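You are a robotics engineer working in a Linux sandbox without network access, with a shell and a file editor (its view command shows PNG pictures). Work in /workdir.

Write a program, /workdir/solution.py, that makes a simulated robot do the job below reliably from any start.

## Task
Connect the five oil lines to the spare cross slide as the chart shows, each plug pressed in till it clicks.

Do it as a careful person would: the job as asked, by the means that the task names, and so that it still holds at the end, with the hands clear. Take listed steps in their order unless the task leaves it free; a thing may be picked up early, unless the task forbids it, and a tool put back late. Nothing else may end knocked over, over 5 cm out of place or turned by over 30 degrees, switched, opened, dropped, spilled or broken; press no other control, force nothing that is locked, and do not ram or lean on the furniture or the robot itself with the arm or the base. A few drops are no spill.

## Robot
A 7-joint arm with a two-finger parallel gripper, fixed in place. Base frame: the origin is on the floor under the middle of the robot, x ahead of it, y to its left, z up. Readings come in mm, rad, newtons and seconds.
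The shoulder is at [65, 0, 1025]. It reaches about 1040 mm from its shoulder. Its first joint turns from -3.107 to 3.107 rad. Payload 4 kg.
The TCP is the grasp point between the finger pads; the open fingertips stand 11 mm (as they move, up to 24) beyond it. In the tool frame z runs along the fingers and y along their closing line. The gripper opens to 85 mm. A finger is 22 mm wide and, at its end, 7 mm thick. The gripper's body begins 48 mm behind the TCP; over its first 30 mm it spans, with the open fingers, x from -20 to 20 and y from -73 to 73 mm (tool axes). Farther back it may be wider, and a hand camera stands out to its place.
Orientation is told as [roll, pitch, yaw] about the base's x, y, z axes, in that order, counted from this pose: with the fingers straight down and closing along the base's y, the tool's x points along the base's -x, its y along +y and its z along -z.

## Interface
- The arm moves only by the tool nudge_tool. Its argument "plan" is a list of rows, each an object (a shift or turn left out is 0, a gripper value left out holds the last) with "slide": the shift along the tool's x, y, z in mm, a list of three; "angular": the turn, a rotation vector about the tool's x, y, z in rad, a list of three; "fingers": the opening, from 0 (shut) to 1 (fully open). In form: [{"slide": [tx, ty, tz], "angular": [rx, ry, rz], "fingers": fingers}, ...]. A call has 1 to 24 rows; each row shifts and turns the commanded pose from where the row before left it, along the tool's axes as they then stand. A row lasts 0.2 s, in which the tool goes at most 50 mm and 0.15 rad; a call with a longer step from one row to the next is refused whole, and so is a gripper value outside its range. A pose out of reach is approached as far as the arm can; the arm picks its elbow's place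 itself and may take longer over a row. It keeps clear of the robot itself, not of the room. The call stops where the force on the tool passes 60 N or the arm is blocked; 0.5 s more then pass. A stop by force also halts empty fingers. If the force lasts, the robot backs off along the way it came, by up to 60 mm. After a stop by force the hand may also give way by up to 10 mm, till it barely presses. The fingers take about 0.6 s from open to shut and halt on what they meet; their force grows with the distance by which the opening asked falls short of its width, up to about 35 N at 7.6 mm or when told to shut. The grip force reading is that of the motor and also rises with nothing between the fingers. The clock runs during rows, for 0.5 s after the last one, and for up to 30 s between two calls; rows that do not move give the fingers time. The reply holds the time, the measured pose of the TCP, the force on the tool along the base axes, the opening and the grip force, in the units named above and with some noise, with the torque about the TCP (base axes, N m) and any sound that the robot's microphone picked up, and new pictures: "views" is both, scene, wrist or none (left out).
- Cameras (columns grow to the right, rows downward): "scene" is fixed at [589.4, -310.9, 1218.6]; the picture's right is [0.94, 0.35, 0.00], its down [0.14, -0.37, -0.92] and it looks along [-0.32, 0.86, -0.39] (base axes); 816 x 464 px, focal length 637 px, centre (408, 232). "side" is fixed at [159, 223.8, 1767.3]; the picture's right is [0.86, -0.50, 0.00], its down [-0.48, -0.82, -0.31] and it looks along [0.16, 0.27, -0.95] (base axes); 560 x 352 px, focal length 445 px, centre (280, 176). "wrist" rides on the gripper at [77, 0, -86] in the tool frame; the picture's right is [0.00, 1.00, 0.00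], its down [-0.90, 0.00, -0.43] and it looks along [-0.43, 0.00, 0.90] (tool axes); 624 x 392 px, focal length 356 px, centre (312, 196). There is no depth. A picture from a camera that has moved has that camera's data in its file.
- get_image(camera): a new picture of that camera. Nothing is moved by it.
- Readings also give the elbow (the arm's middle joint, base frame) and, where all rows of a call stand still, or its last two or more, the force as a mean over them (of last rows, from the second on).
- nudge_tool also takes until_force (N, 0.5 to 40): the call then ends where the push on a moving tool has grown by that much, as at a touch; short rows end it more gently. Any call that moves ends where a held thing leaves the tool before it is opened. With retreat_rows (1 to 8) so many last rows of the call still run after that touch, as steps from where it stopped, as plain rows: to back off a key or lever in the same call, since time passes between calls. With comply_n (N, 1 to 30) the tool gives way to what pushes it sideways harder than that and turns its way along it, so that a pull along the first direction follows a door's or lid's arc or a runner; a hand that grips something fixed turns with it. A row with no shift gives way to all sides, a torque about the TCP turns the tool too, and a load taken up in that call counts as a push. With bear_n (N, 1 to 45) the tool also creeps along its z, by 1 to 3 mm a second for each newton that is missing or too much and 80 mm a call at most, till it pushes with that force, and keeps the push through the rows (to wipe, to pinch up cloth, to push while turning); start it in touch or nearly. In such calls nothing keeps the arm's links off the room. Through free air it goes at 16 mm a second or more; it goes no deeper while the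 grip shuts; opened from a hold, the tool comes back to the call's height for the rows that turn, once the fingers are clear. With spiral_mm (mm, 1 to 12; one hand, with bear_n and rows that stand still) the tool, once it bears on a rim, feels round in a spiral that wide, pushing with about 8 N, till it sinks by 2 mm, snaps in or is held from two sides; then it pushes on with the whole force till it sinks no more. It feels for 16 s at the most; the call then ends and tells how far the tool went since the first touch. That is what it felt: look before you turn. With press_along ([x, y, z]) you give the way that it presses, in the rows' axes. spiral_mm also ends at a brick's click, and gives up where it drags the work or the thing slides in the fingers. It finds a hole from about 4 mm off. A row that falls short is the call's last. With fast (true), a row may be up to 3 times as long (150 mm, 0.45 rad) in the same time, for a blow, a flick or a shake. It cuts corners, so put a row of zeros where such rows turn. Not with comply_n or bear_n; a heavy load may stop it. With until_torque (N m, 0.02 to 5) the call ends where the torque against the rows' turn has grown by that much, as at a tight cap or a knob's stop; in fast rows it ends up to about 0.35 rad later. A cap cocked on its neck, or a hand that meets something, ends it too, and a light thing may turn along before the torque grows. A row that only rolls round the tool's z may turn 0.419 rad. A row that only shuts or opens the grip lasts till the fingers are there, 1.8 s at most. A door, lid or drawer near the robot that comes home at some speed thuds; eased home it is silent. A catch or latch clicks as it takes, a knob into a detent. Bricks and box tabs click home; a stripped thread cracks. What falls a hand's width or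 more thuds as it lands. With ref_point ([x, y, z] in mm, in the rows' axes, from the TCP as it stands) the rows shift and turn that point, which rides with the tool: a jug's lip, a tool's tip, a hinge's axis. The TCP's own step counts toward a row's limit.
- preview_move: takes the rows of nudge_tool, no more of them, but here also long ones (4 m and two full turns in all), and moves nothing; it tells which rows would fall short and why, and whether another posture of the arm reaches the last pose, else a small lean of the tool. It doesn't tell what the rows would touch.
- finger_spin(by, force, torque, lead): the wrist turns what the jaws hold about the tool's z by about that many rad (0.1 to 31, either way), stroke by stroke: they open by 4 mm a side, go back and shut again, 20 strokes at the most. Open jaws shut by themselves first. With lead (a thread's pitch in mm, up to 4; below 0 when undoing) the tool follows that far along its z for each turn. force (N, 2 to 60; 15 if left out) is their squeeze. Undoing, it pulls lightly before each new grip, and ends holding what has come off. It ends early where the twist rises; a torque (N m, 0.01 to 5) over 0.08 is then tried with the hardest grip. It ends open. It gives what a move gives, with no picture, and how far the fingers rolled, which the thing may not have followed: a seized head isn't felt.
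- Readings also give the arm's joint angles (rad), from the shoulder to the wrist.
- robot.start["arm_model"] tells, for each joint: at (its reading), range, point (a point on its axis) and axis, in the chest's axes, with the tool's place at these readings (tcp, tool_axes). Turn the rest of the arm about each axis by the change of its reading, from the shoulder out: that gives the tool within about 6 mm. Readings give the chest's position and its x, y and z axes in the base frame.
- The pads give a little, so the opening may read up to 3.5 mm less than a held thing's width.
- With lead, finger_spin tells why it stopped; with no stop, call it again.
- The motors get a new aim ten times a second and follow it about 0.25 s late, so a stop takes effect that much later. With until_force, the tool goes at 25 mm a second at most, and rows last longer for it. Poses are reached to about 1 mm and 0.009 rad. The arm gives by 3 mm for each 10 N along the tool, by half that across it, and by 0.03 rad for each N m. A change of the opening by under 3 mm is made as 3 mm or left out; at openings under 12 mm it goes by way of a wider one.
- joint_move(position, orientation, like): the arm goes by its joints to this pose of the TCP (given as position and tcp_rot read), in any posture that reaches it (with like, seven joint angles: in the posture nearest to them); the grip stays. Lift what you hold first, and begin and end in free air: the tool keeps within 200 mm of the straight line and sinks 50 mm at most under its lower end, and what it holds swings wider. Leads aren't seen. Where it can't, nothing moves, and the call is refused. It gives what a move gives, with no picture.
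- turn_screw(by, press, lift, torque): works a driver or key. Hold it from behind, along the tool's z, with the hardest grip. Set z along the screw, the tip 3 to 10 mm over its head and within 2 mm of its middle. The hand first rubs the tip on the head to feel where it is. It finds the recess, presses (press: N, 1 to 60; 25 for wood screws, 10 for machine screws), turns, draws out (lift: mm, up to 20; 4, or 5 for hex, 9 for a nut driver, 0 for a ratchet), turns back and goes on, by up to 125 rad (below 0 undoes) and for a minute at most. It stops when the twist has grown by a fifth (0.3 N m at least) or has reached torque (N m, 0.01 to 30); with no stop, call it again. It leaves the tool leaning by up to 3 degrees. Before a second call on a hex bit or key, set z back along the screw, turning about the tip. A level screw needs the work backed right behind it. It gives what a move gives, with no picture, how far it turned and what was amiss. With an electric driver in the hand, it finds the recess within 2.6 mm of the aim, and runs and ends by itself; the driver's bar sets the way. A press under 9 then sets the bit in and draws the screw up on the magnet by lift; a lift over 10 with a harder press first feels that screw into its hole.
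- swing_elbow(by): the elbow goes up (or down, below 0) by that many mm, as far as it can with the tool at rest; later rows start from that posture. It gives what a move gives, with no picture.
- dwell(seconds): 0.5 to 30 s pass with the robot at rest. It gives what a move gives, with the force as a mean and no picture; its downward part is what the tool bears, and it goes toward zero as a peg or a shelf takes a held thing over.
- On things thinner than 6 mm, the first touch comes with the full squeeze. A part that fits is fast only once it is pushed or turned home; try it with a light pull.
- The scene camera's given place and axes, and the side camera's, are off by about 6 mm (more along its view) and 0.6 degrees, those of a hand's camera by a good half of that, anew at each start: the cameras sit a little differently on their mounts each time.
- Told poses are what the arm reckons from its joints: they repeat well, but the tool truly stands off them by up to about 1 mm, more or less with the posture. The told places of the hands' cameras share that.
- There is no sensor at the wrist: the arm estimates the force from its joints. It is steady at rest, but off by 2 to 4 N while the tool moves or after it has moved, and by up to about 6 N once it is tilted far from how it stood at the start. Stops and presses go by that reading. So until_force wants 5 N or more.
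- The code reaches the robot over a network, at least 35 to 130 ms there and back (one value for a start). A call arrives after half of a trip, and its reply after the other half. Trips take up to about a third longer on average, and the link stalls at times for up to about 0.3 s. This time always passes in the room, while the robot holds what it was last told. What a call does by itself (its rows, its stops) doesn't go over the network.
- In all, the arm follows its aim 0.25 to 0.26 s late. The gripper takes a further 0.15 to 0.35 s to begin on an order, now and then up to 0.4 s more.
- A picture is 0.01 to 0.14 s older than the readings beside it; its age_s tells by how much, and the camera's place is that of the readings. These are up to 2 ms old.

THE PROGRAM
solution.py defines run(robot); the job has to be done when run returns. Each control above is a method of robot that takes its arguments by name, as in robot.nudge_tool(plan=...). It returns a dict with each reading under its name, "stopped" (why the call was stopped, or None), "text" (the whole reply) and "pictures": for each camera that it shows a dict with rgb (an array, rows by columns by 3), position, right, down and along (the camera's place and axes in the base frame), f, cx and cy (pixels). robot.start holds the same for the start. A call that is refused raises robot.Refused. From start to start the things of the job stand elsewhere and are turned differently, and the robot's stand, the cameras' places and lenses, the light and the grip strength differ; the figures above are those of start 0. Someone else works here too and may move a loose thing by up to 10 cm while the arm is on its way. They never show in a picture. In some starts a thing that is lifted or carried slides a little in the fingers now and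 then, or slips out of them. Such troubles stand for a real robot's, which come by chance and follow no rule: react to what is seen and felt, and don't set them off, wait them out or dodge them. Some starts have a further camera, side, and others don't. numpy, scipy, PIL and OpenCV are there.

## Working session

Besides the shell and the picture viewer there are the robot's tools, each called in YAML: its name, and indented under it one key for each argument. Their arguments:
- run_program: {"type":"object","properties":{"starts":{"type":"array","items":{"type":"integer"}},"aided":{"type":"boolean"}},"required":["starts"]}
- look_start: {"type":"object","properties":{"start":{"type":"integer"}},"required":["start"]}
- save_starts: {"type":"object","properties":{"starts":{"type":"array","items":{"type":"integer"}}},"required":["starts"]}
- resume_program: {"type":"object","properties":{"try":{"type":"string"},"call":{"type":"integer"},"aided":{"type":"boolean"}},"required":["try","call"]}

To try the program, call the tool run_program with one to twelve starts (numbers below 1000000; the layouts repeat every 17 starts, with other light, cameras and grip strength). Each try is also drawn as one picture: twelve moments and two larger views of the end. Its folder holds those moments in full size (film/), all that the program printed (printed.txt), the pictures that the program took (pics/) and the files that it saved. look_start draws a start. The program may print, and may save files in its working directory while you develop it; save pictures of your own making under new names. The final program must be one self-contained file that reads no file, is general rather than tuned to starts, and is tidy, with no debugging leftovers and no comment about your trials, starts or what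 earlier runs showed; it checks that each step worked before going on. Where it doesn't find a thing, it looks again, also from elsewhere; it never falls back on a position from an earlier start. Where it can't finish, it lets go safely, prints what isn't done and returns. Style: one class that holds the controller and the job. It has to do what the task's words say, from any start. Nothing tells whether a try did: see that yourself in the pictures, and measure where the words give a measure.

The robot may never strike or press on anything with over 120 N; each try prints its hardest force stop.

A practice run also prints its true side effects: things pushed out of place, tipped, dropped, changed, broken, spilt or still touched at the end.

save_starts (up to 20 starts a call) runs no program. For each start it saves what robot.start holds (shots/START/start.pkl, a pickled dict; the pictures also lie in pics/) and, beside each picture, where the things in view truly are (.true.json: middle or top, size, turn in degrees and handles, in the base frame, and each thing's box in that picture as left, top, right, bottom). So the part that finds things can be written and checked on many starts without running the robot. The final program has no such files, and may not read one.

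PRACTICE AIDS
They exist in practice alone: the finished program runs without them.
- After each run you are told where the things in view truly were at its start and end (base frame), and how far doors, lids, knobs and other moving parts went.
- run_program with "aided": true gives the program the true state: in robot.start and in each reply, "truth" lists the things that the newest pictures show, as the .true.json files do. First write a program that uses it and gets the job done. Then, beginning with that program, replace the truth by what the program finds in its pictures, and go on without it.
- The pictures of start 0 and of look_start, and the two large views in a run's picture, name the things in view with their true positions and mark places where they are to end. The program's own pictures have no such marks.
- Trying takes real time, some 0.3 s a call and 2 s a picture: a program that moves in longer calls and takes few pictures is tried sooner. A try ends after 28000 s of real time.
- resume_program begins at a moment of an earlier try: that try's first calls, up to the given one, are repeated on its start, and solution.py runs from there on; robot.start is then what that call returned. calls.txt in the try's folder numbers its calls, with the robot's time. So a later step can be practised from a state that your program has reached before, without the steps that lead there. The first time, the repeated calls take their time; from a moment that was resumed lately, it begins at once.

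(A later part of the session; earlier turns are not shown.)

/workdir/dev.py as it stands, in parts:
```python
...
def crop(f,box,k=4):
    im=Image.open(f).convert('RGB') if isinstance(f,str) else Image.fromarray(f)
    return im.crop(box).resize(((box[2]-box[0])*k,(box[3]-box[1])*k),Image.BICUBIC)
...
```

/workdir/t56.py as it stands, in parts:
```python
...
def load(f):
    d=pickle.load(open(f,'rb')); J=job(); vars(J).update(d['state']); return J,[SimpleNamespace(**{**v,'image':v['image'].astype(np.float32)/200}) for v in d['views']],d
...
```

run_program:
  starts: [203,204,205,206,207,208,209,210,211,212,213,214]

```text
start 203: the program ran to its end; ended at 1686 s after 934 calls; force stops 0; side effects: none; picture: runs/045_start203/film.png
truly, at the start (base frame, mm): red oil line middle [607.0, 70.0, 743.0]; red plug middle [684.0, 128.0, 748.0], turned -65.0 degrees; red plug middle [701.0, 92.0, 748.0], turned -65.0 degrees; blue oil line middle [251.0, 482.0, 743.0]; blue plug middle [331.0, 534.0, 748.0], turned -66.0 degrees; blue plug middle [346.0, 499.0, 748.0], turned -68.0 degrees; yellow oil line middle [561.0, 135.0, 743.0]; yellow plug middle [583.0, 229.0, 748.0], turned -25.0 degrees; yellow plug middle [619.0, 212.0, 748.0], turned -25.0 degrees; green oil line middle [86.0, 615.0, 743.0]; green plug middle [161.0, 676.0, 748.0], turned -63.0 degrees; green plug middle [180.0, 640.0, 748.0], turned -63.0 degrees; white oil line middle [205.0, 552.0, 753.0]; white plug middle [276.0, 613.0, 748.0], turned 132.0 degrees; white plug middle [291.0, 589.0, 748.0], turned 106.0 degrees
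truly, at the end (base frame, mm): red oil line middle [392.0, 388.0, 813.0]; red plug middle [454.0, 414.0, 801.0], turned 74.0 degrees; red plug middle [348.0, 337.0, 801.0], turned -120.0 degrees; blue oil line middle [387.0, 361.0, 882.0]; blue plug middle [373.0, 311.0, 801.0], turned -79.0 degrees; blue plug middle [388.0, 409.0, 801.0], turned -151.0 degrees; yellow oil line middle [453.0, 279.0, 808.0]; yellow plug middle [522.0, 275.0, 801.0], turned 43.0 degrees; yellow plug middle [399.0, 285.0, 801.0], turned 150.0 degrees; green oil line middle [488.0, 272.0, 824.0]; green plug middle [527.0, 341.0, 801.0], turned 59.0 degrees; green plug middle [424.0, 260.0, 801.0], turned 167.0 degrees; white oil line middle [410.0, 289.0, 849.0]; white plug middle [455.0, 342.0, 801.0], turned 72.0 degrees; white plug middle [450.0, 235.0, 801.0], turned 76.0 degrees; oil line chart middle [599.0, 539.0, 873.0], turned -52.0 degrees
All five lines are connected.

start 204: the program ran to its end; ended at 1576 s after 913 calls; force stops 0; side effects: none; picture: runs/045_start204/film.png
truly, at the start (base frame, mm): red oil line middle [562.0, 384.0, 743.0]; red plug middle [600.0, 473.0, 748.0], turned -35.0 degrees; red plug middle [633.0, 450.0, 748.0], turned -35.0 degrees; blue oil line middle [251.0, 707.0, 743.0]; blue plug middle [325.0, 769.0, 748.0], turned -62.0 degrees; blue plug middle [344.0, 734.0, 748.0], turned -62.0 degrees; yellow oil line middle [421.0, 263.0, 743.0]; yellow plug middle [495.0, 325.0, 748.0], turned -62.0 degrees; yellow plug middle [513.0, 290.0, 748.0], turned -62.0 degrees; green oil line middle [44.0, 646.0, 743.0]; green plug middle [61.0, 742.0, 748.0], turned -22.0 degrees; green plug middle [98.0, 727.0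, 748.0], turned -22.0 degrees; white oil line middle [149.0, 749.0, 743.0]; white plug middle [204.0, 832.0, 748.0], turned -57.0 degrees; white plug middle [226.0, 798.0, 748.0], turned -57.0 degrees
truly, at the end (base frame, mm): red oil line middle [363.0, 583.0, 817.0]; red plug middle [313.0, 514.0, 801.0], turned -74.0 degrees; red plug middle [419.0, 591.0, 801.0], turned 106.0 degrees; blue oil line middle [333.0, 537.0, 891.0]; blue plug middle [353.0, 586.0, 801.0], turned -153.0 degrees; blue plug middle [338.0, 488.0, 801.0], turned -51.0 degrees; yellow oil line middle [429.0, 483.0, 864.0]; yellow plug middle [363.0, 463.0, 801.0], turned -122.0 degrees; yellow plug middle [487.0, 452.0, 801.0], turned 158.0 degrees; green oil line middle [461.0, 460.0, 868.0]; green plug middle [389.0, 437.0, 801.0], turned -121.0 degrees; green plug middle [492.0, 518.0, 801.0], turned 89.0 degrees; white oil line middle [445.0, 454.0, 869.0]; white plug middle [420.0, 519.0, 801.0], turned 150.0 degrees; white plug middle [414.0, 412.0, 801.0], turned -150.0 degrees
All five lines are connected.

start 205: the program ran to its end; ended at 1626 s after 1043 calls; force stops 0; side effects: none; picture: runs/045_start205/film.png
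truly, at the start (base frame, mm): red oil line middle [638.0, 181.0, 751.0]; red plug middle [721.0, 229.0, 748.0], turned -71.0 degrees; red plug middle [734.0, 191.0, 748.0], turned -71.0 degrees; blue oil line middle [250.0, 468.0, 743.0]; blue plug middle [308.0, 545.0, 748.0], turned -49.0 degrees; blue plug middle [335.0, 515.0, 748.0], turned -49.0 degrees; yellow oil line middle [567.0, 63.0, 743.0]; yellow plug middle [584.0, 158.0, 748.0], turned -22.0 degrees; yellow plug middle [621.0, 143.0, 748.0], turned -22.0 degrees; green oil line middle [239.0, 665.0, 743.0]; green plug middle [330.0, 700.0, 748.0], turned -81.0 degrees; green plug middle [336.0, 661.0, 748.0], turned -81.0 degrees; white oil line middle [103.0, 507.0, 743.0]; white plug middle [185.0, 558.0, 748.0], turned -70.0 degrees; white plug middle [199.0, 520.0, 748.0], turned -70.0 degrees
truly, at the end (base frame, mm): red oil line middle [374.0, 388.0, 823.0]; red plug middle [348.0, 337.0, 801.0], turned 135.0 degrees; red plug middle [454.0, 414.0, 801.0], turned -90.0 degrees; blue oil line middle [367.0, 379.0, 819.0]; blue plug middle [388.0, 409.0, 802.0], turned -150.0 degrees; blue plug middle [373.0, 311.0, 801.0], turned 76.0 degrees; yellow oil line middle [451.0, 306.0, 856.0]; yellow plug middle [399.0, 286.0, 801.0], turned -2.0 degrees; yellow plug middle [522.0, 275.0, 801.0], turned -93.0 degrees; green oil line middle [482.0, 279.0, 824.0]; green plug middle [527.0, 341.0, 801.0], turned 60.0 degrees; green plug middle [424.0, 260.0, 801.0], turned -165.0 degrees; white oil line middle [426.0, 306.0, 813.0]; white plug middle [455.0, 343.0, 801.0], turned 60.0 degrees; white plug middle [450.0, 235.0, 801.0], turned -128.0 degrees
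All five lines are connected.

start 206: the program ran to its end; ended at 1934 s after 1204 calls; force stops 0; side effects: none; picture: runs/045_start206/film.png
truly, at the start (base frame, mm): red oil line middle [760.0, -10.0, 743.0]; red plug middle [761.0, 86.0, 748.0], turned -13.0 degrees; red plug middle [800.0, 77.0, 748.0], turned -13.0 degrees; blue oil line middle [346.0, 473.0, 743.0]; blue plug middle [423.0, 533.0, 748.0], turned -64.0 degrees; blue plug middle [441.0, 497.0, 748.0], turned -64.0 degrees; yellow oil line middle [575.0, 117.0, 743.0]; yellow plug middle [654.0, 173.0, 748.0], turned -67.0 degrees; yellow plug middle [670.0, 136.0, 748.0], turned -67.0 degrees; green oil line middle [422.0, 589.0, 743.0]; green plug middle [438.0, 678.0, 748.0], turned -9.0 degrees; green plug middle [477.0, 672.0, 748.0], turned -9.0 degrees; white oil line middle [227.0, 539.0, 743.0]; white plug middle [305.0, 597.0, 748.0], turned -65.0 degrees; white plug middle [322.0, 561.0, 748.0], turned -65.0 degrees
truly, at the end (base frame, mm): red oil line middle [515.0, 441.0, 829.0]; red plug middle [560.0, 450.0, 801.0], turned 102.0 degrees; red plug middle [454.0, 372.0, 801.0], turned 29.0 degrees; blue oil line middle [502.0, 399.0, 880.0]; blue plug middle [494.0, 445.0, 801.0], turned 136.0 degrees; blue plug middle [479.0, 346.0, 801.0], turned 94.0 degrees; yellow oil line middle [537.0, 300.0, 857.0]; yellow plug middle [505.0, 321.0, 801.0], turned 46.0 degrees; yellow plug middle [628.0, 311.0, 801.0], turned 91.0 degrees; green oil line middle [597.0, 304.0, 828.0]; green plug middle [633.0, 376.0, 801.0], turned 72.0 degrees; green plug middle [530.0, 296.0, 801.0], turned 150.0 degrees; white oil line middle [519.0, 324.0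, 861.0]; white plug middle [561.0, 378.0, 801.0], turned 104.0 degrees; white plug middle [556.0, 270.0, 801.0], turned -119.0 degrees
All five lines are connected.

start 207: the program ran to its end; ended at 1423 s after 886 calls; force stops 0; side effects: none; picture: runs/045_start207/film.png
truly, at the start (base frame, mm): red oil line middle [633.0, 290.0, 743.0]; red plug middle [674.0, 378.0, 748.0], turned -37.0 degrees; red plug middle [705.0, 354.0, 748.0], turned -37.0 degrees; blue oil line middle [192.0, 485.0, 743.0]; blue plug middle [233.0, 573.0, 748.0], turned -37.0 degrees; blue plug middle [265.0, 549.0, 748.0], turned -37.0 degrees; yellow oil line middle [467.0, 252.0, 743.0]; yellow plug middle [532.0, 324.0, 748.0], turned -56.0 degrees; yellow plug middle [554.0, 291.0, 748.0], turned -56.0 degrees; green oil line middle [199.0, 711.0, 743.0]; green plug middle [228.0, 789.0, 748.0], turned -9.0 degrees; green plug middle [267.0, 782.0, 748.0], turned -9.0 degrees; white oil line middle [126.0, 587.0, 743.0]; white plug middle [186.0, 664.0, 748.0], turned -50.0 degrees; white plug middle [211.0, 633.0, 748.0], turned -50.0 degrees
truly, at the end (base frame, mm): red oil line middle [342.0, 508.0, 834.0]; red plug middle [419.0, 521.0, 801.0], turned -90.0 degrees; red plug middle [313.0, 443.0, 801.0], turned 16.0 degrees; blue oil line middle [309.0, 474.0, 816.0]; blue plug middle [353.0, 516.0, 801.0], turned -148.0 degrees; blue plug middle [338.0, 417.0, 801.0], turned 139.0 degrees; yellow oil line middle [433.0, 357.0, 877.0]; yellow plug middle [363.0, 392.0, 801.0], turned 179.0 degrees; yellow plug middle [487.0, 381.0, 801.0], turned 74.0 degrees; green oil line middle [450.0, 371.0, 875.0]; green plug middle [389.0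, 366.0, 801.0], turned 90.0 degrees; green plug middle [492.0, 447.0, 801.0], turned 100.0 degrees; white oil line middle [463.0, 394.0, 841.0]; white plug middle [420.0, 449.0, 801.0], turned 124.0 degrees; white plug middle [414.0, 341.0, 801.0], turned -150.0 degrees
All five lines are connected.

start 208: the program ran to its end; ended at 1754 s after 1004 calls; force stops 0; side effects: none; picture: runs/045_start208/film.png
truly, at the start (base frame, mm): red oil line middle [742.0, 7.0, 743.0]; red plug middle [743.0, 104.0, 748.0], turned -13.0 degrees; red plug middle [782.0, 95.0, 748.0], turned -13.0 degrees; blue oil line middle [276.0, 340.0, 743.0]; blue plug middle [304.0, 433.0, 748.0], turned -28.0 degrees; blue plug middle [339.0, 414.0, 748.0], turned -28.0 degrees; yellow oil line middle [597.0, 118.0, 743.0]; yellow plug middle [655.0, 195.0, 748.0], turned -49.0 degrees; yellow plug middle [682.0, 164.0, 748.0], turned -49.0 degrees; green oil line middle [389.0, 535.0, 743.0]; green plug middle [389.0, 632.0, 748.0], turned -12.0 degrees; green plug middle [428.0, 624.0, 748.0], turned -12.0 degrees; white oil line middle [222.0, 475.0, 743.0]; white plug middle [286.0, 548.0, 748.0], turned -53.0 degrees; white plug middle [310.0, 516.0, 748.0], turned -53.0 degrees
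truly, at the end (base frame, mm): red oil line middle [503.0, 343.0, 862.0]; red plug middle [419.0, 337.0, 801.0], turned 134.0 degrees; red plug middle [525.0, 415.0, 801.0], turned 74.0 degrees; blue oil line middle [421.0, 382.0, 868.0]; blue plug middle [459.0, 409.0, 801.0], turned -165.0 degrees; blue plug middle [444.0, 311.0, 801.0], turned 120.0 degrees; yellow oil line middle [520.0, 243.0, 812.0]; yellow plug middle [593.0, 275.0, 801.0], turned 57.0 degrees; yellow plug middle [469.0, 286.0, 801.0], turned 0.0 degrees; green oil line middle [561.0, 269.0, 824.0]; green plug middle [598.0, 341.0, 801.0], turned 74.0 degrees; green plug middle [495.0, 260.0, 801.0], turned 149.0 degrees; white oil line middle [497.0, 302.0, 818.0]; white plug middle [526.0, 342.0, 801.0], turned 74.0 degrees; white plug middle [520.0, 235.0, 801.0], turned -105.0 degrees
All five lines are connected.

start 209: the program ran to its end; ended at 1698 s after 1001 calls; force stops 0; side effects: none; picture: runs/045_start209/film.png
truly, at the start (base frame, mm): red oil line middle [553.0, 200.0, 743.0]; red plug middle [638.0, 246.0, 748.0], turned -73.0 degrees; red plug middle [649.0, 208.0, 748.0], turned -73.0 degrees; blue oil line middle [111.0, 395.0, 743.0]; blue plug middle [164.0, 475.0, 748.0], turned -45.0 degrees; blue plug middle [192.0, 447.0, 748.0], turned -45.0 degrees; yellow oil line middle [403.0, 193.0, 743.0]; yellow plug middle [476.0, 260.0, 748.0], turned -70.0 degrees; yellow plug middle [490.0, 222.0, 748.0], turned -70.0 degrees; green oil line middle [181.0, 621.0, 743.0]; green plug middle [230.0, 705.0, 748.0], turned -42.0 degrees; green plug middle [260.0, 678.0, 748.0], turned -42.0 degrees; white oil line middle [113.0,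 593.0, 745.0]; white plug middle [200.0, 632.0, 748.0], turned -80.0 degrees; white plug middle [211.0, 593.0, 748.0], turned -78.0 degrees; oil line chart middle [588.0, 565.0, 873.0], turned -48.0 degrees
truly, at the end (base frame, mm): red oil line middle [314.0, 372.0, 834.0]; red plug middle [242.0, 372.0, 801.0], turned 149.0 degrees; red plug middle [348.0, 450.0, 801.0], turned -75.0 degrees; blue oil line middle [306.0, 393.0, 872.0]; blue plug middle [282.0, 445.0, 801.0], turned 120.0 degrees; blue plug middle [267.0, 347.0, 801.0], turned 60.0 degrees; yellow oil line middle [347.0, 317.0, 812.0]; yellow plug middle [293.0, 321.0, 801.0], turned -46.0 degrees; yellow plug middle [416.0, 311.0, 801.0], turned 57.0 degrees; green oil line middle [379.0, 309.0, 819.0]; green plug middle [421.0, 376.0, 801.0], turned 45.0 degrees; green plug middle [318.0, 295.0, 801.0], turned 165.0 degrees; white oil line middle [316.0, 331.0, 857.0]; white plug middle [349.0, 378.0, 801.0], turned -76.0 degrees; white plug middle [344.0, 270.0, 801.0], turned 105.0 degrees
All five lines are connected.

start 210: the program ran to its end; ended at 1614 s after 960 calls; force stops 0; side effects: none; picture: runs/045_start210/film.png
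truly, at the start (base frame, mm): red oil line middle [675.0, 290.0, 743.0]; red plug middle [698.0, 386.0, 748.0], turned -34.0 degrees; red plug middle [732.0, 363.0, 748.0], turned -34.0 degrees; blue oil line middle [304.0, 607.0, 743.0]; blue plug middle [385.0, 665.0, 748.0], turned -77.0 degrees; blue plug middle [394.0, 626.0, 748.0], turned -77.0 degrees; yellow oil line middle [549.0, 227.0, 743.0]; yellow plug middle [608.0, 303.0, 748.0], turned -50.0 degrees; yellow plug middle [633.0, 272.0, 748.0], turned -50.0 degrees; green oil line middle [131.0, 599.0, 743.0]; green plug middle [137.0, 695.0, 748.0], turned -16.0 degrees; green plug middle [175.0, 685.0, 748.0], turned -16.0 degrees; white oil line middle [214.0, 598.0, 743.0]; white plug middle [276.0, 672.0, 748.0], turned -52.0 degrees; white plug middle [301.0, 641.0, 748.0], turned -52.0 degrees
truly, at the end (base frame, mm): red oil line middle [436.0, 510.0, 817.0]; red plug middle [489.0, 520.0, 801.0], turned 150.0 degrees; red plug middle [383.0, 443.0, 801.0], turned 15.0 degrees; blue oil line middle [377.0, 475.0, 874.0]; blue plug middle [424.0, 516.0, 801.0], turned -178.0 degrees; blue plug middle [409.0, 417.0, 801.0], turned -107.0 degrees; yellow oil line middle [483.0, 393.0, 807.0]; yellow plug middle [558.0, 381.0, 801.0], turned 72.0 degrees; yellow plug middle [434.0, 392.0, 801.0], turned 151.0 degrees; green oil line middle [523.0, 377.0, 826.0]; green plug middle [563.0, 447.0, 801.0], turned 90.0 degrees; green plug middle [460.0, 366.0, 801.0], turned 151.0 degrees; white oil line middle [470.0, 409.0, 811.0]; white plug middle [490.0, 449.0, 801.0], turned 120.0 degrees; white plug middle [485.0, 341.0, 801.0], turned -134.0 degrees
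All five lines are connected.

start 211: the program ran to its end; ended at 1925 s after 1106 calls; force stops 0; side effects: none; picture: runs/045_start211/film.png
truly, at the start (base frame, mm): red oil line middle [596.0, 251.0, 743.0]; red plug middle [655.0, 327.0, 748.0], turned -49.0 degrees; red plug middle [681.0, 297.0, 748.0], turned -49.0 degrees; blue oil line middle [134.0, 448.0, 743.0]; blue plug middle [208.0, 511.0, 748.0], turned -57.0 degrees; blue plug middle [226.0, 477.0, 748.0], turned -63.0 degrees; yellow oil line middle [430.0, 162.0, 743.0]; yellow plug middle [465.0, 252.0, 748.0], turned -33.0 degrees; yellow plug middle [498.0, 230.0, 748.0], turned -33.0 degrees; green oil line middle [-73.0, 608.0, 743.0]; green plug middle [8.0, 661.0, 748.0], turned -69.0 degrees; green plug middle [22.0, 624.0, 748.0], turned -69.0 degrees; white oil line middle [127.0, 535.0, 743.0]; white plug middle [144.0, 630.0, 748.0], turned -22.0 degrees; white plug middle [182.0, 616.0, 748.0], turned -22.0 degrees
truly, at the end (base frame, mm): red oil line middle [320.0, 455.0, 840.0]; red plug middle [383.0, 485.0, 801.0], turned -45.0 degrees; red plug middle [277.0, 407.0, 801.0], turned -15.0 degrees; blue oil line middle [277.0, 464.0, 843.0]; blue plug middle [317.0, 480.0, 801.0], turned -150.0 degrees; blue plug middle [303.0, 382.0, 801.0], turned 135.0 degrees; yellow oil line middle [365.0, 337.0, 827.0]; yellow plug middle [328.0, 356.0, 801.0], turned 74.0 degrees; yellow plug middle [452.0, 346.0, 801.0], turned 34.0 degrees; green oil line middle [434.0, 343.0, 846.0]; green plug middle [354.0, 331.0, 801.0], turned -81.0 degrees; green plug middle [457.0, 412.0, 801.0], turned 74.0 degrees; white oil line middle [428.0, 358.0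, 845.0]; white plug middle [379.0, 306.0, 801.0], turned -77.0 degrees; white plug middle [384.0, 413.0, 801.0], turned 13.0 degrees; oil line chart middle [520.0, 594.0, 873.0], turned -35.0 degrees
All five lines are connected.

start 212: the program ran to its end; ended at 1649 s after 915 calls; force stops 0; side effects: none; picture: runs/045_start212/film.png
truly, at the start (base frame, mm): red oil line middle [531.0, 28.0, 743.0]; red plug middle [567.0, 118.0, 748.0], turned -34.0 degrees; red plug middle [600.0, 96.0, 748.0], turned -34.0 degrees; blue oil line middle [203.0, 492.0, 743.0]; blue plug middle [260.0, 570.0, 748.0], turned -48.0 degrees; blue plug middle [287.0, 540.0, 748.0], turned -48.0 degrees; yellow oil line middle [398.0, 169.0, 743.0]; yellow plug middle [489.0, 199.0, 748.0], turned -83.0 degrees; yellow plug middle [494.0, 160.0, 748.0], turned -83.0 degrees; green oil line middle [3.0, 605.0, 743.0]; green plug middle [38.0, 695.0, 748.0], turned -33.0 degrees; green plug middle [72.0, 673.0, 748.0], turned -33.0 degrees; white oil line middle [209.0, 637.0, 743.0]; white plug middle [237.0, 730.0, 748.0], turned -28.0 degrees; white plug middle [272.0, 711.0, 748.0], turned -28.0 degrees; oil line chart middle [546.0, 603.0, 873.0], turned -26.0 degrees
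truly, at the end (base frame, mm): red oil line middle [301.0, 449.0, 811.0]; red plug middle [277.0, 407.0, 801.0], turned 90.0 degrees; red plug middle [383.0, 485.0, 801.0], turned -74.0 degrees; blue oil line middle [331.0, 437.0, 835.0]; blue plug middle [317.0, 480.0, 801.0], turned -29.0 degrees; blue plug middle [302.0, 382.0, 801.0], turned 60.0 degrees; yellow oil line middle [401.0, 388.0, 847.0]; yellow plug middle [328.0, 357.0, 801.0], turned -109.0 degrees; yellow plug middle [452.0, 346.0, 801.0], turned -120.0 degrees; green oil line middle [420.0, 345.0, 814.0]; green plug middle [457.0, 412.0, 801.0], turned 60.0 degrees; green plug middle [354.0, 331.0, 801.0], turned 165.0 degrees; white oil line middle [403.0, 350.0, 820.0]; white plug middle [379.0, 306.0, 801.0], turned -90.0 degrees; white plug middle [385.0, 413.0, 801.0], turned -106.0 degrees; oil line chart middle [546.0, 603.0, 873.0], turned -26.0 degrees
All five lines are connected.

start 213: the program ran to its end; ended at 1876 s after 1142 calls; force stops 0; side effects: none; picture: runs/045_start213/film.png
truly, at the start (base frame, mm): red oil line middle [643.0, 164.0, 743.0]; red plug middle [722.0, 220.0, 748.0], turned -67.0 degrees; red plug middle [738.0, 183.0, 748.0], turned -67.0 degrees; blue oil line middle [209.0, 459.0, 745.0]; blue plug middle [277.0, 527.0, 748.0], turned -56.0 degrees; blue plug middle [294.0, 504.0, 748.0], turned -50.0 degrees; yellow oil line middle [556.0, 216.0, 743.0]; yellow plug middle [607.0, 298.0, 748.0], turned -43.0 degrees; yellow plug middle [636.0, 271.0, 748.0], turned -43.0 degrees; green oil line middle [21.0, 537.0, 743.0]; green plug middle [45.0, 631.0, 748.0], turned -27.0 degrees; green plug middle [81.0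, 613.0, 748.0], turned -27.0 degrees; white oil line middle [232.0, 525.0, 743.0]; white plug middle [229.0, 622.0, 748.0], turned -13.0 degrees; white plug middle [269.0, 615.0, 748.0], turned -10.0 degrees
truly, at the end (base frame, mm): red oil line middle [354.0, 405.0, 800.0]; red plug middle [313.0, 372.0, 801.0], turned 149.0 degrees; red plug middle [418.0, 450.0, 801.0], turned 0.0 degrees; blue oil line middle [384.0, 377.0, 833.0]; blue plug middle [353.0, 445.0, 801.0], turned -60.0 degrees; blue plug middle [338.0, 347.0, 801.0], turned -1.0 degrees; yellow oil line middle [420.0, 316.0, 810.0]; yellow plug middle [363.0, 321.0, 801.0], turned 45.0 degrees; yellow plug middle [487.0, 311.0, 801.0], turned 123.0 degrees; green oil line middle [453.0, 307.0, 821.0]; green plug middle [492.0, 376.0, 801.0], turned 60.0 degrees; green plug middle [389.0, 296.0, 801.0], turned 149.0 degrees; white oil line middle [444.0, 323.0, 844.0]; white plug middle [420.0, 378.0, 801.0], turned 61.0 degrees; white plug middle [414.0, 270.0, 801.0], turned -105.0 degrees
All five lines are connected.

start 214: the program ran to its end; ended at 1409 s after 839 calls; force stops 0; side effects: none; picture: runs/045_start214/film.png
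truly, at the start (base frame, mm): red oil line middle [711.0, 193.0, 743.0]; red plug middle [793.0, 244.0, 748.0], turned -70.0 degrees; red plug middle [807.0, 207.0, 748.0], turned -70.0 degrees; blue oil line middle [367.0, 516.0, 743.0]; blue plug middle [417.0, 599.0, 748.0], turned -42.0 degrees; blue plug middle [446.0, 572.0, 748.0], turned -42.0 degrees; yellow oil line middle [538.0, 179.0, 743.0]; yellow plug middle [599.0, 254.0, 748.0], turned -51.0 degrees; yellow plug middle [624.0, 223.0, 748.0], turned -51.0 degrees; green oil line middle [186.0, 561.0, 743.0]; green plug middle [180.0, 658.0, 748.0], turned -8.0 degrees; green plug middle [219.0, 653.0, 748.0], turned -8.0 degrees; white oil line middle [270.0, 631.0, 743.0]; white plug middle [351.0, 688.0, 748.0], turned -80.0 degrees; white plug middle [359.0, 649.0, 748.0], turned -79.0 degrees
truly, at the end (base frame, mm): red oil line middle [488.0, 412.0, 864.0]; red plug middle [419.0, 408.0, 801.0], turned -105.0 degrees; red plug middle [524.0, 485.0, 801.0], turned 104.0 degrees; blue oil line middle [424.0, 434.0, 817.0]; blue plug middle [459.0, 480.0, 801.0], turned 151.0 degrees; blue plug middle [444.0, 382.0, 801.0], turned 135.0 degrees; yellow oil line middle [549.0, 360.0, 882.0]; yellow plug middle [470.0, 357.0, 801.0], turned 45.0 degrees; yellow plug middle [593.0, 346.0, 801.0], turned 74.0 degrees; green oil line middle [554.0, 376.0, 885.0]; green plug middle [495.0, 331.0, 801.0], turned 85.0 degrees; green plug middle [598.0, 412.0, 801.0], turned 74.0 degrees; white oil line middle [537.0, 368.0, 849.0]; white plug middle [526.0, 413.0, 801.0], turned 134.0 degrees; white plug middle [520.0, 306.0, 801.0], turned -180.0 degrees
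All five lines are connected.
```

```bash
cd /workdir && cmp solution.py sol_045.py && echo same && ls runs/045_start205 && ls runs/045_start205/film && head -c 1200 runs/045_start205/calls.txt; echo; for d in runs/045_*; do echo $d $(cat $d/printed.txt); done
```

```text
same
calls.txt
film
film.png
pics
printed.txt
solution.py
00_0s.png
01_37s.png
02_108s.png
03_186s.png
04_268s.png
05_367s.png
06_573s.png
07_787s.png
08_971s.png
09_1138s.png
10_1406s.png
11_1626s.png
1 0.2 s preview_move
2 2.4 s nudge_tool
3 4.7 s nudge_tool
4 5.7 s nudge_tool
5 5.8 s get_image
6 6.0 s preview_move
7 8.1 s nudge_tool
8 8.2 s get_image
9 8.3 s preview_move
10 10.3 s nudge_tool
11 10.4 s get_image
12 11.9 s nudge_tool
13 19.2 s joint_move
14 20.9 s nudge_tool
15 21.0 s get_image
16 21.1 s preview_move
17 23.1 s nudge_tool
18 23.2 s get_image
19 23.3 s preview_move
20 25.3 s nudge_tool
21 25.4 s get_image
22 26.5 s preview_move
23 29.4 s nudge_tool
24 31.0 s nudge_tool
25 31.1 s get_image
26 31.4 s preview_move
27 34.0 s nudge_tool
28 34.1 s get_image
29 35.1 s preview_move
30 37.4 s nudge_tool
31 40.2 s nudge_tool
32 40.3 s get_image
33 41.8 s preview_move
34 44.6 s nudge_tool
35 44.6 s get_image
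36 44.8 s preview_move
37 46.9 s nudge_tool
38 47.0 s get_image
39 52.0 s swing_elbow
40 53.6 s nudge_tool
41 56.4 s joint_move
42 58.0 s nudge_tool
43 58.1 s get_image
44 83.0 s nudge_tool
45 88.0 s joint_move
46 89.6 s nudge_tool
47 89.7 s preview_move
48 91.3 s nudge_tool
49 92.5 s nudge_tool
50 94.8 s nudge_tool
51 96.2 s nudge_tool
52 102.1 s nudge_tool
53 104.8 s nudge_tool
54 107.2 s nudge_tool
55 108.4 s nudge_tool
56 118.1 s nudge_tool
57 118.2 s preview_move
58
runs/045_start203 All five lines are connected.
runs/045_start204 All five lines are connected.
runs/045_start205 All five lines are connected.
runs/045_start206 All five lines are connected.
runs/045_start207 All five lines are connected.
runs/045_start208 All five lines are connected.
runs/045_start209 All five lines are connected.
runs/045_start210 All five lines are connected.
runs/045_start211 All five lines are connected.
runs/045_start212 All five lines are connected.
runs/045_start213 All five lines are connected.
runs/045_start214 All five lines are connected.
```

View /workdir/runs/045_start205/film.png

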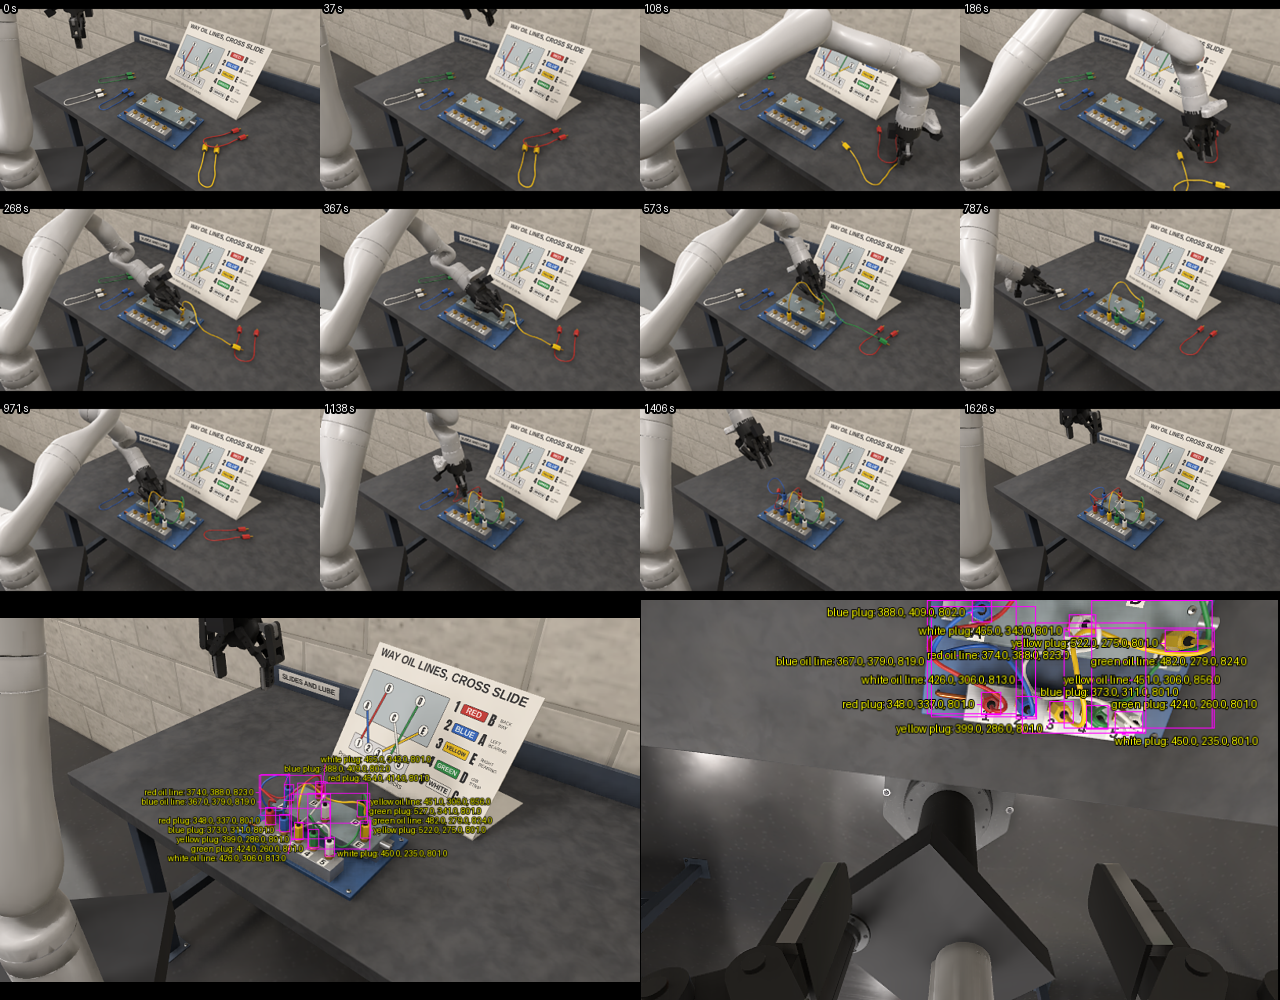

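```bash
cd /workdir && cat > t92.py <<'EOF'
import numpy as np
P={'1':(-72,0),'2':(-36,0),'3':(0,0),'4':(36,0),'5':(72,0),'A':(-95,80),'B':(-52,130),'C':(0,80),'D':(52,130),'E':(95,80)}
order=['1B','2A','3E','4D','5C']   # red blue yellow green white
E={203:[454,414,348,337,373,311,388,409,522,275,399,285,527,341,424,260,455,342,450,235],
204:[313,514,419,591,353,586,338,488,363,463,487,452,389,437,492,518,420,519,414,412],
205:[348,337,454,414,388,409,373,311,399,286,522,275,527,341,424,260,455,343,450,235],
206:[560,450,454,372,494,445,479,346,505,321,628,311,633,376,530,296,561,378,556,270],
207:[419,521,313,443,353,516,338,417,363,392,487,381,389,366,492,447,420,449,414,341],
208:[419,337,525,415,459,409,444,311,593,275,469,286,598,341,495,260,526,342,520,235],
209:[242,372,348,450,282,445,267,347,293,321,416,311,421,376,318,295,349,378,344,270],
210:[489,520,383,443,424,516,409,417,558,381,434,392,563,447,460,366,490,449,485,341],
211:[383,485,277,407,317,480,303,382,328,356,452,346,354,331,457,412,379,306,384,413],
212:[277,407,383,485,317,480,302,382,328,357,452,346,457,412,354,331,379,306,385,413],
213:[313,372,418,450,353,445,338,347,363,321,487,311,492,376,389,296,420,378,414,270],
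214:[419,408,524,485,459,480,444,382,470,357,593,346,495,331,598,412,526,413,520,306]}
want=np.array([complex(*P[p]) for pair in order for p in pair])
for s,e in E.items():
    z=(np.array(e[::2])+1j*np.array(e[1::2])).reshape(5,2)
    z=np.array([sorted(p,key=lambda c:c.real+c.imag) for p in z]).ravel()
    a,b=want-want.mean(),z-z.mean(); r=(b*a.conj()).sum(); r/=abs(r)
    print(s,'worst miss against chart: %.1f mm'%abs(a*r-b).max())
EOF
python t92.py
python - <<'EOF'
import glob,json,numpy as np
from PIL import Image
fs=sorted(glob.glob('runs/045_start205/pics/*_wrist.png'),key=lambda f:int(f.split('/')[-1].split('_')[0]))[-3:]
out=Image.new('RGB',(1500,500))
for i,f in enumerate(fs):
    m=json.load(open(f[:-3]+'json')); m=m['camera'] if isinstance(m.get('camera'),dict) else m
    A=np.column_stack([m[k] for k in('right','down','along')]); p=(np.array([388,409,795.])-m['position'])@A
    x,y=m['f']*p[:2]/p[2]+[m['cx'],m['cy']]
    out.paste(Image.open(f).convert('RGB').crop((int(x-55),int(y-55),int(x+55),int(y+55))).resize((500,500),Image.BICUBIC),(500*i,0))
out.save('tmp/m2.png'); print(fs)
EOF
```

```text
203 worst miss against chart: 0.7 mm
204 worst miss against chart: 0.5 mm
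205 worst miss against chart: 0.7 mm
206 worst miss against chart: 0.6 mm
207 worst miss against chart: 0.6 mm
208 worst miss against chart: 0.6 mm
209 worst miss against chart: 0.7 mm
210 worst miss against chart: 0.9 mm
211 worst miss against chart: 0.5 mm
212 worst miss against chart: 0.6 mm
213 worst miss against chart: 0.6 mm
214 worst miss against chart: 0.7 mm
['runs/045_start205/pics/1092_wrist.png', 'runs/045_start205/pics/1096_wrist.png', 'runs/045_start205/pics/1100_wrist.png']
```

View /workdir/tmp/m2.png

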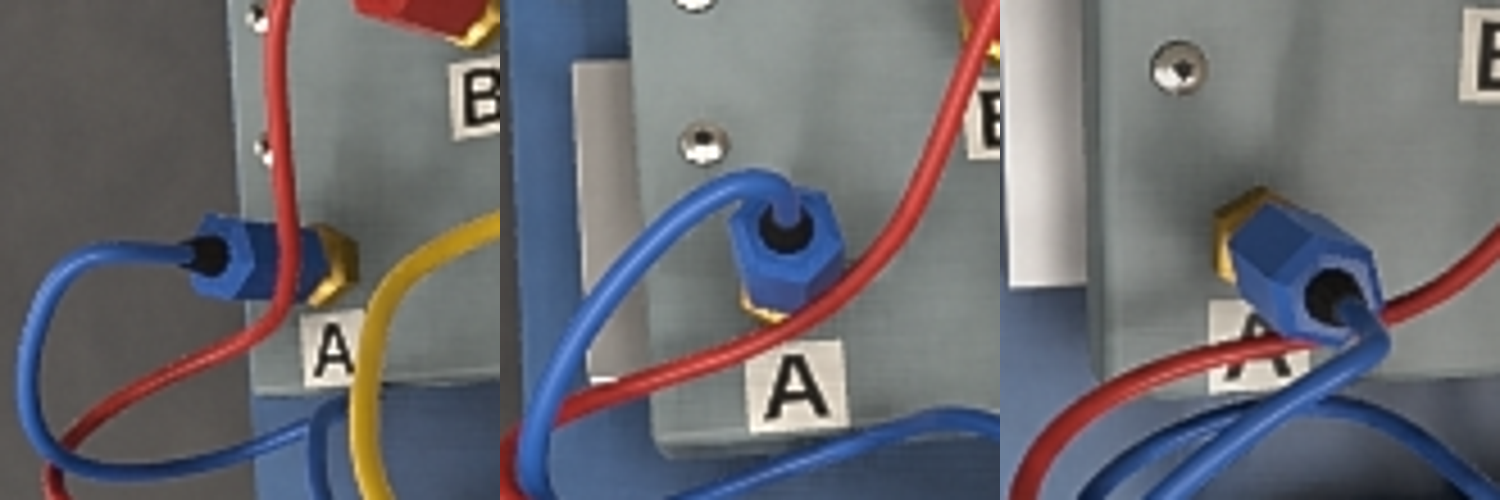

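run_program:
  starts: [215,216,217,218,219]

```text
start 215: the program ran to its end; ended at 1610 s after 1022 calls; force stops 0; side effects: none; picture: runs/046_start215/film.png
truly, at the start (base frame, mm): red oil line middle [716.0, 263.0, 743.0]; red plug middle [731.0, 358.0, 748.0], turned -21.0 degrees; red plug middle [768.0, 344.0, 748.0], turned -21.0 degrees; blue oil line middle [276.0, 448.0, 743.0]; blue plug middle [331.0, 528.0, 748.0], turned -47.0 degrees; blue plug middle [359.0, 498.0, 748.0], turned -47.0 degrees; yellow oil line middle [512.0, 138.0, 743.0]; yellow plug middle [563.0, 220.0, 748.0], turned -44.0 degrees; yellow plug middle [592.0, 192.0, 748.0], turned -44.0 degrees; green oil line middle [114.0, 603.0, 743.0]; green plug middle [164.0, 686.0, 748.0], turned -43.0 degrees; green plug middle [193.0, 658.0, 748.0], turned -43.0 degrees; white oil line middle [187.0, 506.0, 743.0]; white plug middle [223.0, 596.0, 748.0], turned -34.0 degrees; white plug middle [256.0, 574.0, 748.0], turned -34.0 degrees
truly, at the end (base frame, mm): red oil line middle [457.0, 376.0, 847.0]; red plug middle [489.0, 450.0, 801.0], turned 74.0 degrees; red plug middle [383.0, 372.0, 801.0], turned -91.0 degrees; blue oil line middle [424.0, 402.0, 881.0]; blue plug middle [423.0, 445.0, 801.0], turned 150.0 degrees; blue plug middle [409.0, 347.0, 801.0], turned 58.0 degrees; yellow oil line middle [522.0, 317.0, 820.0]; yellow plug middle [434.0, 321.0, 801.0], turned -91.0 degrees; yellow plug middle [558.0, 311.0, 801.0], turned 151.0 degrees; green oil line middle [500.0, 323.0, 813.0]; green plug middle [563.0, 376.0, 801.0], turned 73.0 degrees; green plug middle [459.0, 296.0, 801.0], turned 155.0 degrees; white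 oil line middle [446.0, 319.0, 828.0]; white plug middle [491.0, 378.0, 801.0], turned 74.0 degrees; white plug middle [485.0, 270.0, 801.0], turned -132.0 degrees
All five lines are connected.

start 216: the program ran to its end; ended at 2394 s after 1325 calls; force stops 0; side effects: none; picture: runs/046_start216/film.png
truly, at the start (base frame, mm): red oil line middle [619.0, 115.0, 743.0]; red plug middle [653.0, 205.0, 748.0], turned -32.0 degrees; red plug middle [687.0, 184.0, 748.0], turned -32.0 degrees; blue oil line middle [283.0, 548.0, 743.0]; blue plug middle [321.0, 631.0, 748.0], turned -24.0 degrees; blue plug middle [357.0, 615.0, 748.0], turned -24.0 degrees; yellow oil line middle [518.0, 234.0, 743.0]; yellow plug middle [527.0, 330.0, 748.0], turned -17.0 degrees; yellow plug middle [565.0, 318.0, 748.0], turned -17.0 degrees; green oil line middle [104.0, 769.0, 743.0]; green plug middle [178.0, 831.0, 748.0], turned -62.0 degrees; green plug middle [197.0, 796.0, 748.0], turned -62.0 degrees; white oil line middle [257.0, 674.0, 743.0]; white plug middle [303.0, 759.0, 748.0], turned -41.0 degrees; white plug middle [334.0, 733.0, 748.0], turned -41.0 degrees
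truly, at the end (base frame, mm): red oil line middle [409.0, 518.0, 838.0]; red plug middle [454.0, 556.0, 801.0], turned 150.0 degrees; red plug middle [348.0, 478.0, 801.0], turned -75.0 degrees; blue oil line middle [366.0, 486.0, 845.0]; blue plug middle [388.0, 551.0, 801.0], turned -180.0 degrees; blue plug middle [373.0, 453.0, 801.0], turned 77.0 degrees; yellow oil line middle [442.0, 414.0, 829.0]; yellow plug middle [399.0, 427.0, 801.0], turned -152.0 degrees; yellow plug middle [522.0, 417.0, 801.0], turned 75.0 degrees; green oil line middle [488.0, 412.0, 829.0]; green plug middle [527.0, 482.0, 801.0], turned 89.0 degrees; green plug middle [424.0, 401.0, 801.0], turned 165.0 degrees; white oil line middle [408.0, 440.0, 818.0]; white plug middle [455.0, 484.0, 801.0], turned 88.0 degrees; white plug middle [449.0, 377.0, 801.0], turned -105.0 degrees
All five lines are connected.

start 217: the program ran to its end; ended at 1594 s after 1021 calls; force stops 0; side effects: none; picture: runs/046_start217/film.png
truly, at the start (base frame, mm): red oil line middle [453.0, 137.0, 743.0]; red plug middle [530.0, 196.0, 748.0], turned -64.0 degrees; red plug middle [547.0, 160.0, 748.0], turned -64.0 degrees; blue oil line middle [216.0, 632.0, 743.0]; blue plug middle [255.0, 721.0, 748.0], turned -35.0 degrees; blue plug middle [288.0, 698.0, 748.0], turned -35.0 degrees; yellow oil line middle [510.0, 280.0, 743.0]; yellow plug middle [559.0, 364.0, 748.0], turned -42.0 degrees; yellow plug middle [589.0, 337.0, 748.0], turned -42.0 degrees; green oil line middle [-33.0, 728.0, 743.0]; green plug middle [52.0, 774.0, 748.0], turned -74.0 degrees; green plug middle [64.0, 736.0, 748.0], turned -73.0 degrees; white oil line middle [56.0,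 595.0, 743.0]; white plug middle [112.0, 675.0, 748.0], turned -47.0 degrees; white plug middle [139.0, 646.0, 748.0], turned -47.0 degrees
truly, at the end (base frame, mm): red oil line middle [306.0, 510.0, 852.0]; red plug middle [348.0, 520.0, 801.0], turned 77.0 degrees; red plug middle [242.0, 443.0, 801.0], turned 47.0 degrees; blue oil line middle [317.0, 462.0, 852.0]; blue plug middle [282.0, 515.0, 801.0], turned 164.0 degrees; blue plug middle [267.0, 417.0, 801.0], turned 75.0 degrees; yellow oil line middle [348.0, 370.0, 887.0]; yellow plug middle [293.0, 392.0, 801.0], turned -15.0 degrees; yellow plug middle [416.0, 381.0, 801.0], turned 57.0 degrees; green oil line middle [396.0, 388.0, 818.0]; green plug middle [318.0, 367.0, 801.0], turned -81.0 degrees; green plug middle [421.0, 447.0, 801.0], turned 68.0 degrees; white oil line middle [316.0, 397.0, 881.0]; white plug middle [349.0, 448.0, 801.0], turned 88.0 degrees; white plug middle [344.0, 341.0, 801.0], turned -109.0 degrees
All five lines are connected.

start 218: the program ran to its end; ended at 3006 s after 1582 calls; force stops 0; side effects: none; picture: runs/046_start218/film.png
truly, at the start (base frame, mm): red oil line middle [649.0, 199.0, 743.0]; red plug middle [711.0, 273.0, 748.0], turned -52.0 degrees; red plug middle [736.0, 241.0, 748.0], turned -52.0 degrees; blue oil line middle [184.0, 511.0, 743.0]; blue plug middle [240.0, 590.0, 748.0], turned -47.0 degrees; blue plug middle [267.0, 561.0, 748.0], turned -47.0 degrees; yellow oil line middle [528.0, 299.0, 743.0]; yellow plug middle [612.0, 350.0, 748.0], turned -76.0 degrees; yellow plug middle [622.0, 312.0, 748.0], turned -76.0 degrees; green oil line middle [208.0, 756.0, 743.0]; green plug middle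 [207.0, 854.0, 748.0], turned -12.0 degrees; green plug middle [246.0, 843.0, 748.0], turned -9.0 degrees; white oil line middle [228.0, 672.0, 743.0]; white plug middle [281.0, 754.0, 748.0], turned -43.0 degrees; white plug middle [304.0, 728.0, 748.0], turned -43.0 degrees
truly, at the end (base frame, mm): red oil line middle [424.0, 535.0, 851.0]; red plug middle [454.0, 556.0, 801.0], turned 143.0 degrees; red plug middle [348.0, 478.0, 801.0], turned 49.0 degrees; blue oil line middle [377.0, 549.0, 834.0]; blue plug middle [388.0, 551.0, 801.0], turned -174.0 degrees; blue plug middle [373.0, 453.0, 801.0], turned 105.0 degrees; yellow oil line middle [451.0, 455.0, 831.0]; yellow plug middle [399.0, 427.0, 801.0], turned -133.0 degrees; yellow plug middle [523.0, 417.0, 801.0], turned 136.0 degrees; green oil line middle [500.0, 421.0, 818.0]; green plug middle [424.0, 402.0, 801.0], turned -61.0 degrees; green plug middle [527.0, 482.0, 801.0], turned 90.0 degrees; white oil line middle [424.0, 446.0, 845.0]; white plug middle [455.0, 484.0, 801.0], turned 11.0 degrees; white plug middle [450.0, 376.0, 801.0], turned -163.0 degrees
All five lines are connected.

start 219: the program ran to its end; ended at 1562 s after 906 calls; force stops 0; side effects: none; picture: runs/046_start219/film.png
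truly, at the start (base frame, mm): red oil line middle [629.0, 158.0, 743.0]; red plug middle [714.0, 202.0, 748.0], turned -75.0 degrees; red plug middle [725.0, 163.0, 748.0], turned -75.0 degrees; blue oil line middle [264.0, 557.0, 746.0]; blue plug middle [354.0, 586.0, 748.0], turned -84.0 degrees; blue plug middle [362.0, 551.0, 748.0], turned -84.0 degrees; yellow oil line middle [461.0, 130.0, 743.0]; yellow plug middle [519.0, 207.0, 748.0], turned -48.0 degrees; yellow plug middle [545.0, 177.0, 748.0], turned -48.0 degrees; green oil line middle [169.0, 671.0, 743.0]; green plug middle [213.0, 757.0, 748.0], turned -39.0 degrees; green plug middle [245.0, 732.0, 748.0], turned -39.0 degrees; white oil line middle [281.0, 586.0, 743.0]; white plug middle [302.0, 680.0, 748.0], turned -25.0 degrees; white plug middle [339.0, 664.0, 748.0], turned -24.0 degrees
truly, at the end (base frame, mm): red oil line middle [379.0, 378.0, 825.0]; red plug middle [312.0, 372.0, 801.0], turned 149.0 degrees; red plug middle [419.0, 450.0, 801.0], turned -83.0 degrees; blue oil line middle [386.0, 371.0, 832.0]; blue plug middle [338.0, 347.0, 801.0], turned 175.0 degrees; blue plug middle [353.0, 445.0, 801.0], turned 61.0 degrees; yellow oil line middle [418.0, 341.0, 872.0]; yellow plug middle [487.0, 311.0, 801.0], turned 58.0 degrees; yellow plug middle [363.0, 321.0, 801.0], turned 166.0 degrees; green oil line middle [448.0, 310.0, 820.0]; green plug middle [492.0, 376.0, 801.0], turned 47.0 degrees; green plug middle [389.0, 295.0, 801.0], turned 165.0 degrees; white oil line middle [370.0, 322.0, 847.0]; white plug middle [420.0, 378.0, 801.0], turned 62.0 degrees; white plug middle [414.0, 270.0, 801.0], turned -145.0 degrees
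All five lines are connected.
```

```bash
cd /workdir && cat runs/045_*/calls.txt | cut -d' ' -f4- | sort | uniq -c | sort -rn | head; ls runs/045_start205/pics | head -4; cat runs/045_start205/pics/1092_wrist.json | head -c 700
```

```text
   9197 nudge_tool
   1150 get_image
    760 preview_move
    613 joint_move
    209 swing_elbow
000_scene.json
000_scene.png
000_side.json
000_side.png
{"position": [514.1, 225.6, 1063.3], "right": [0.5899, -0.696, -0.4096], "down": [-0.7629, -0.6465, 0.0001], "along": [-0.2649, 0.3124, -0.9123], "f": 356.0, "cx": 312.0, "cy": 196.0, "age_s": 0.09}
```

```bash
cd /workdir && cmp solution.py sol_045.py && cmp solution.py runs/046_start218/solution.py && echo "same file as tried" && grep -cE 'DBG|truth|pickle|open\(' solution.py; python - <<'EOF'
import re
src=open('t92.py').read()
new='''E={215:[489,450,383,372,423,445,409,347,434,321,558,311,563,376,459,296,491,378,485,270],
216:[454,556,348,478,388,551,373,453,399,427,522,417,527,482,424,401,455,484,449,377],
217:[348,520,242,443,282,515,267,417,293,392,416,381,318,367,421,447,349,448,344,341],
218:[454,556,348,478,388,551,373,453,399,427,523,417,424,402,527,482,455,484,450,376],
219:[312,372,419,450,338,347,353,445,487,311,363,321,492,376,389,295,420,378,414,270]}
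'''
exec(re.sub(r'E=\{.*?\}\n',new,src,flags=re.S))
EOF
```

```text
same file as tried
0
215 worst miss against chart: 0.6 mm
216 worst miss against chart: 0.8 mm
217 worst miss against chart: 0.7 mm
218 worst miss against chart: 0.6 mm
219 worst miss against chart: 0.8 mm
```

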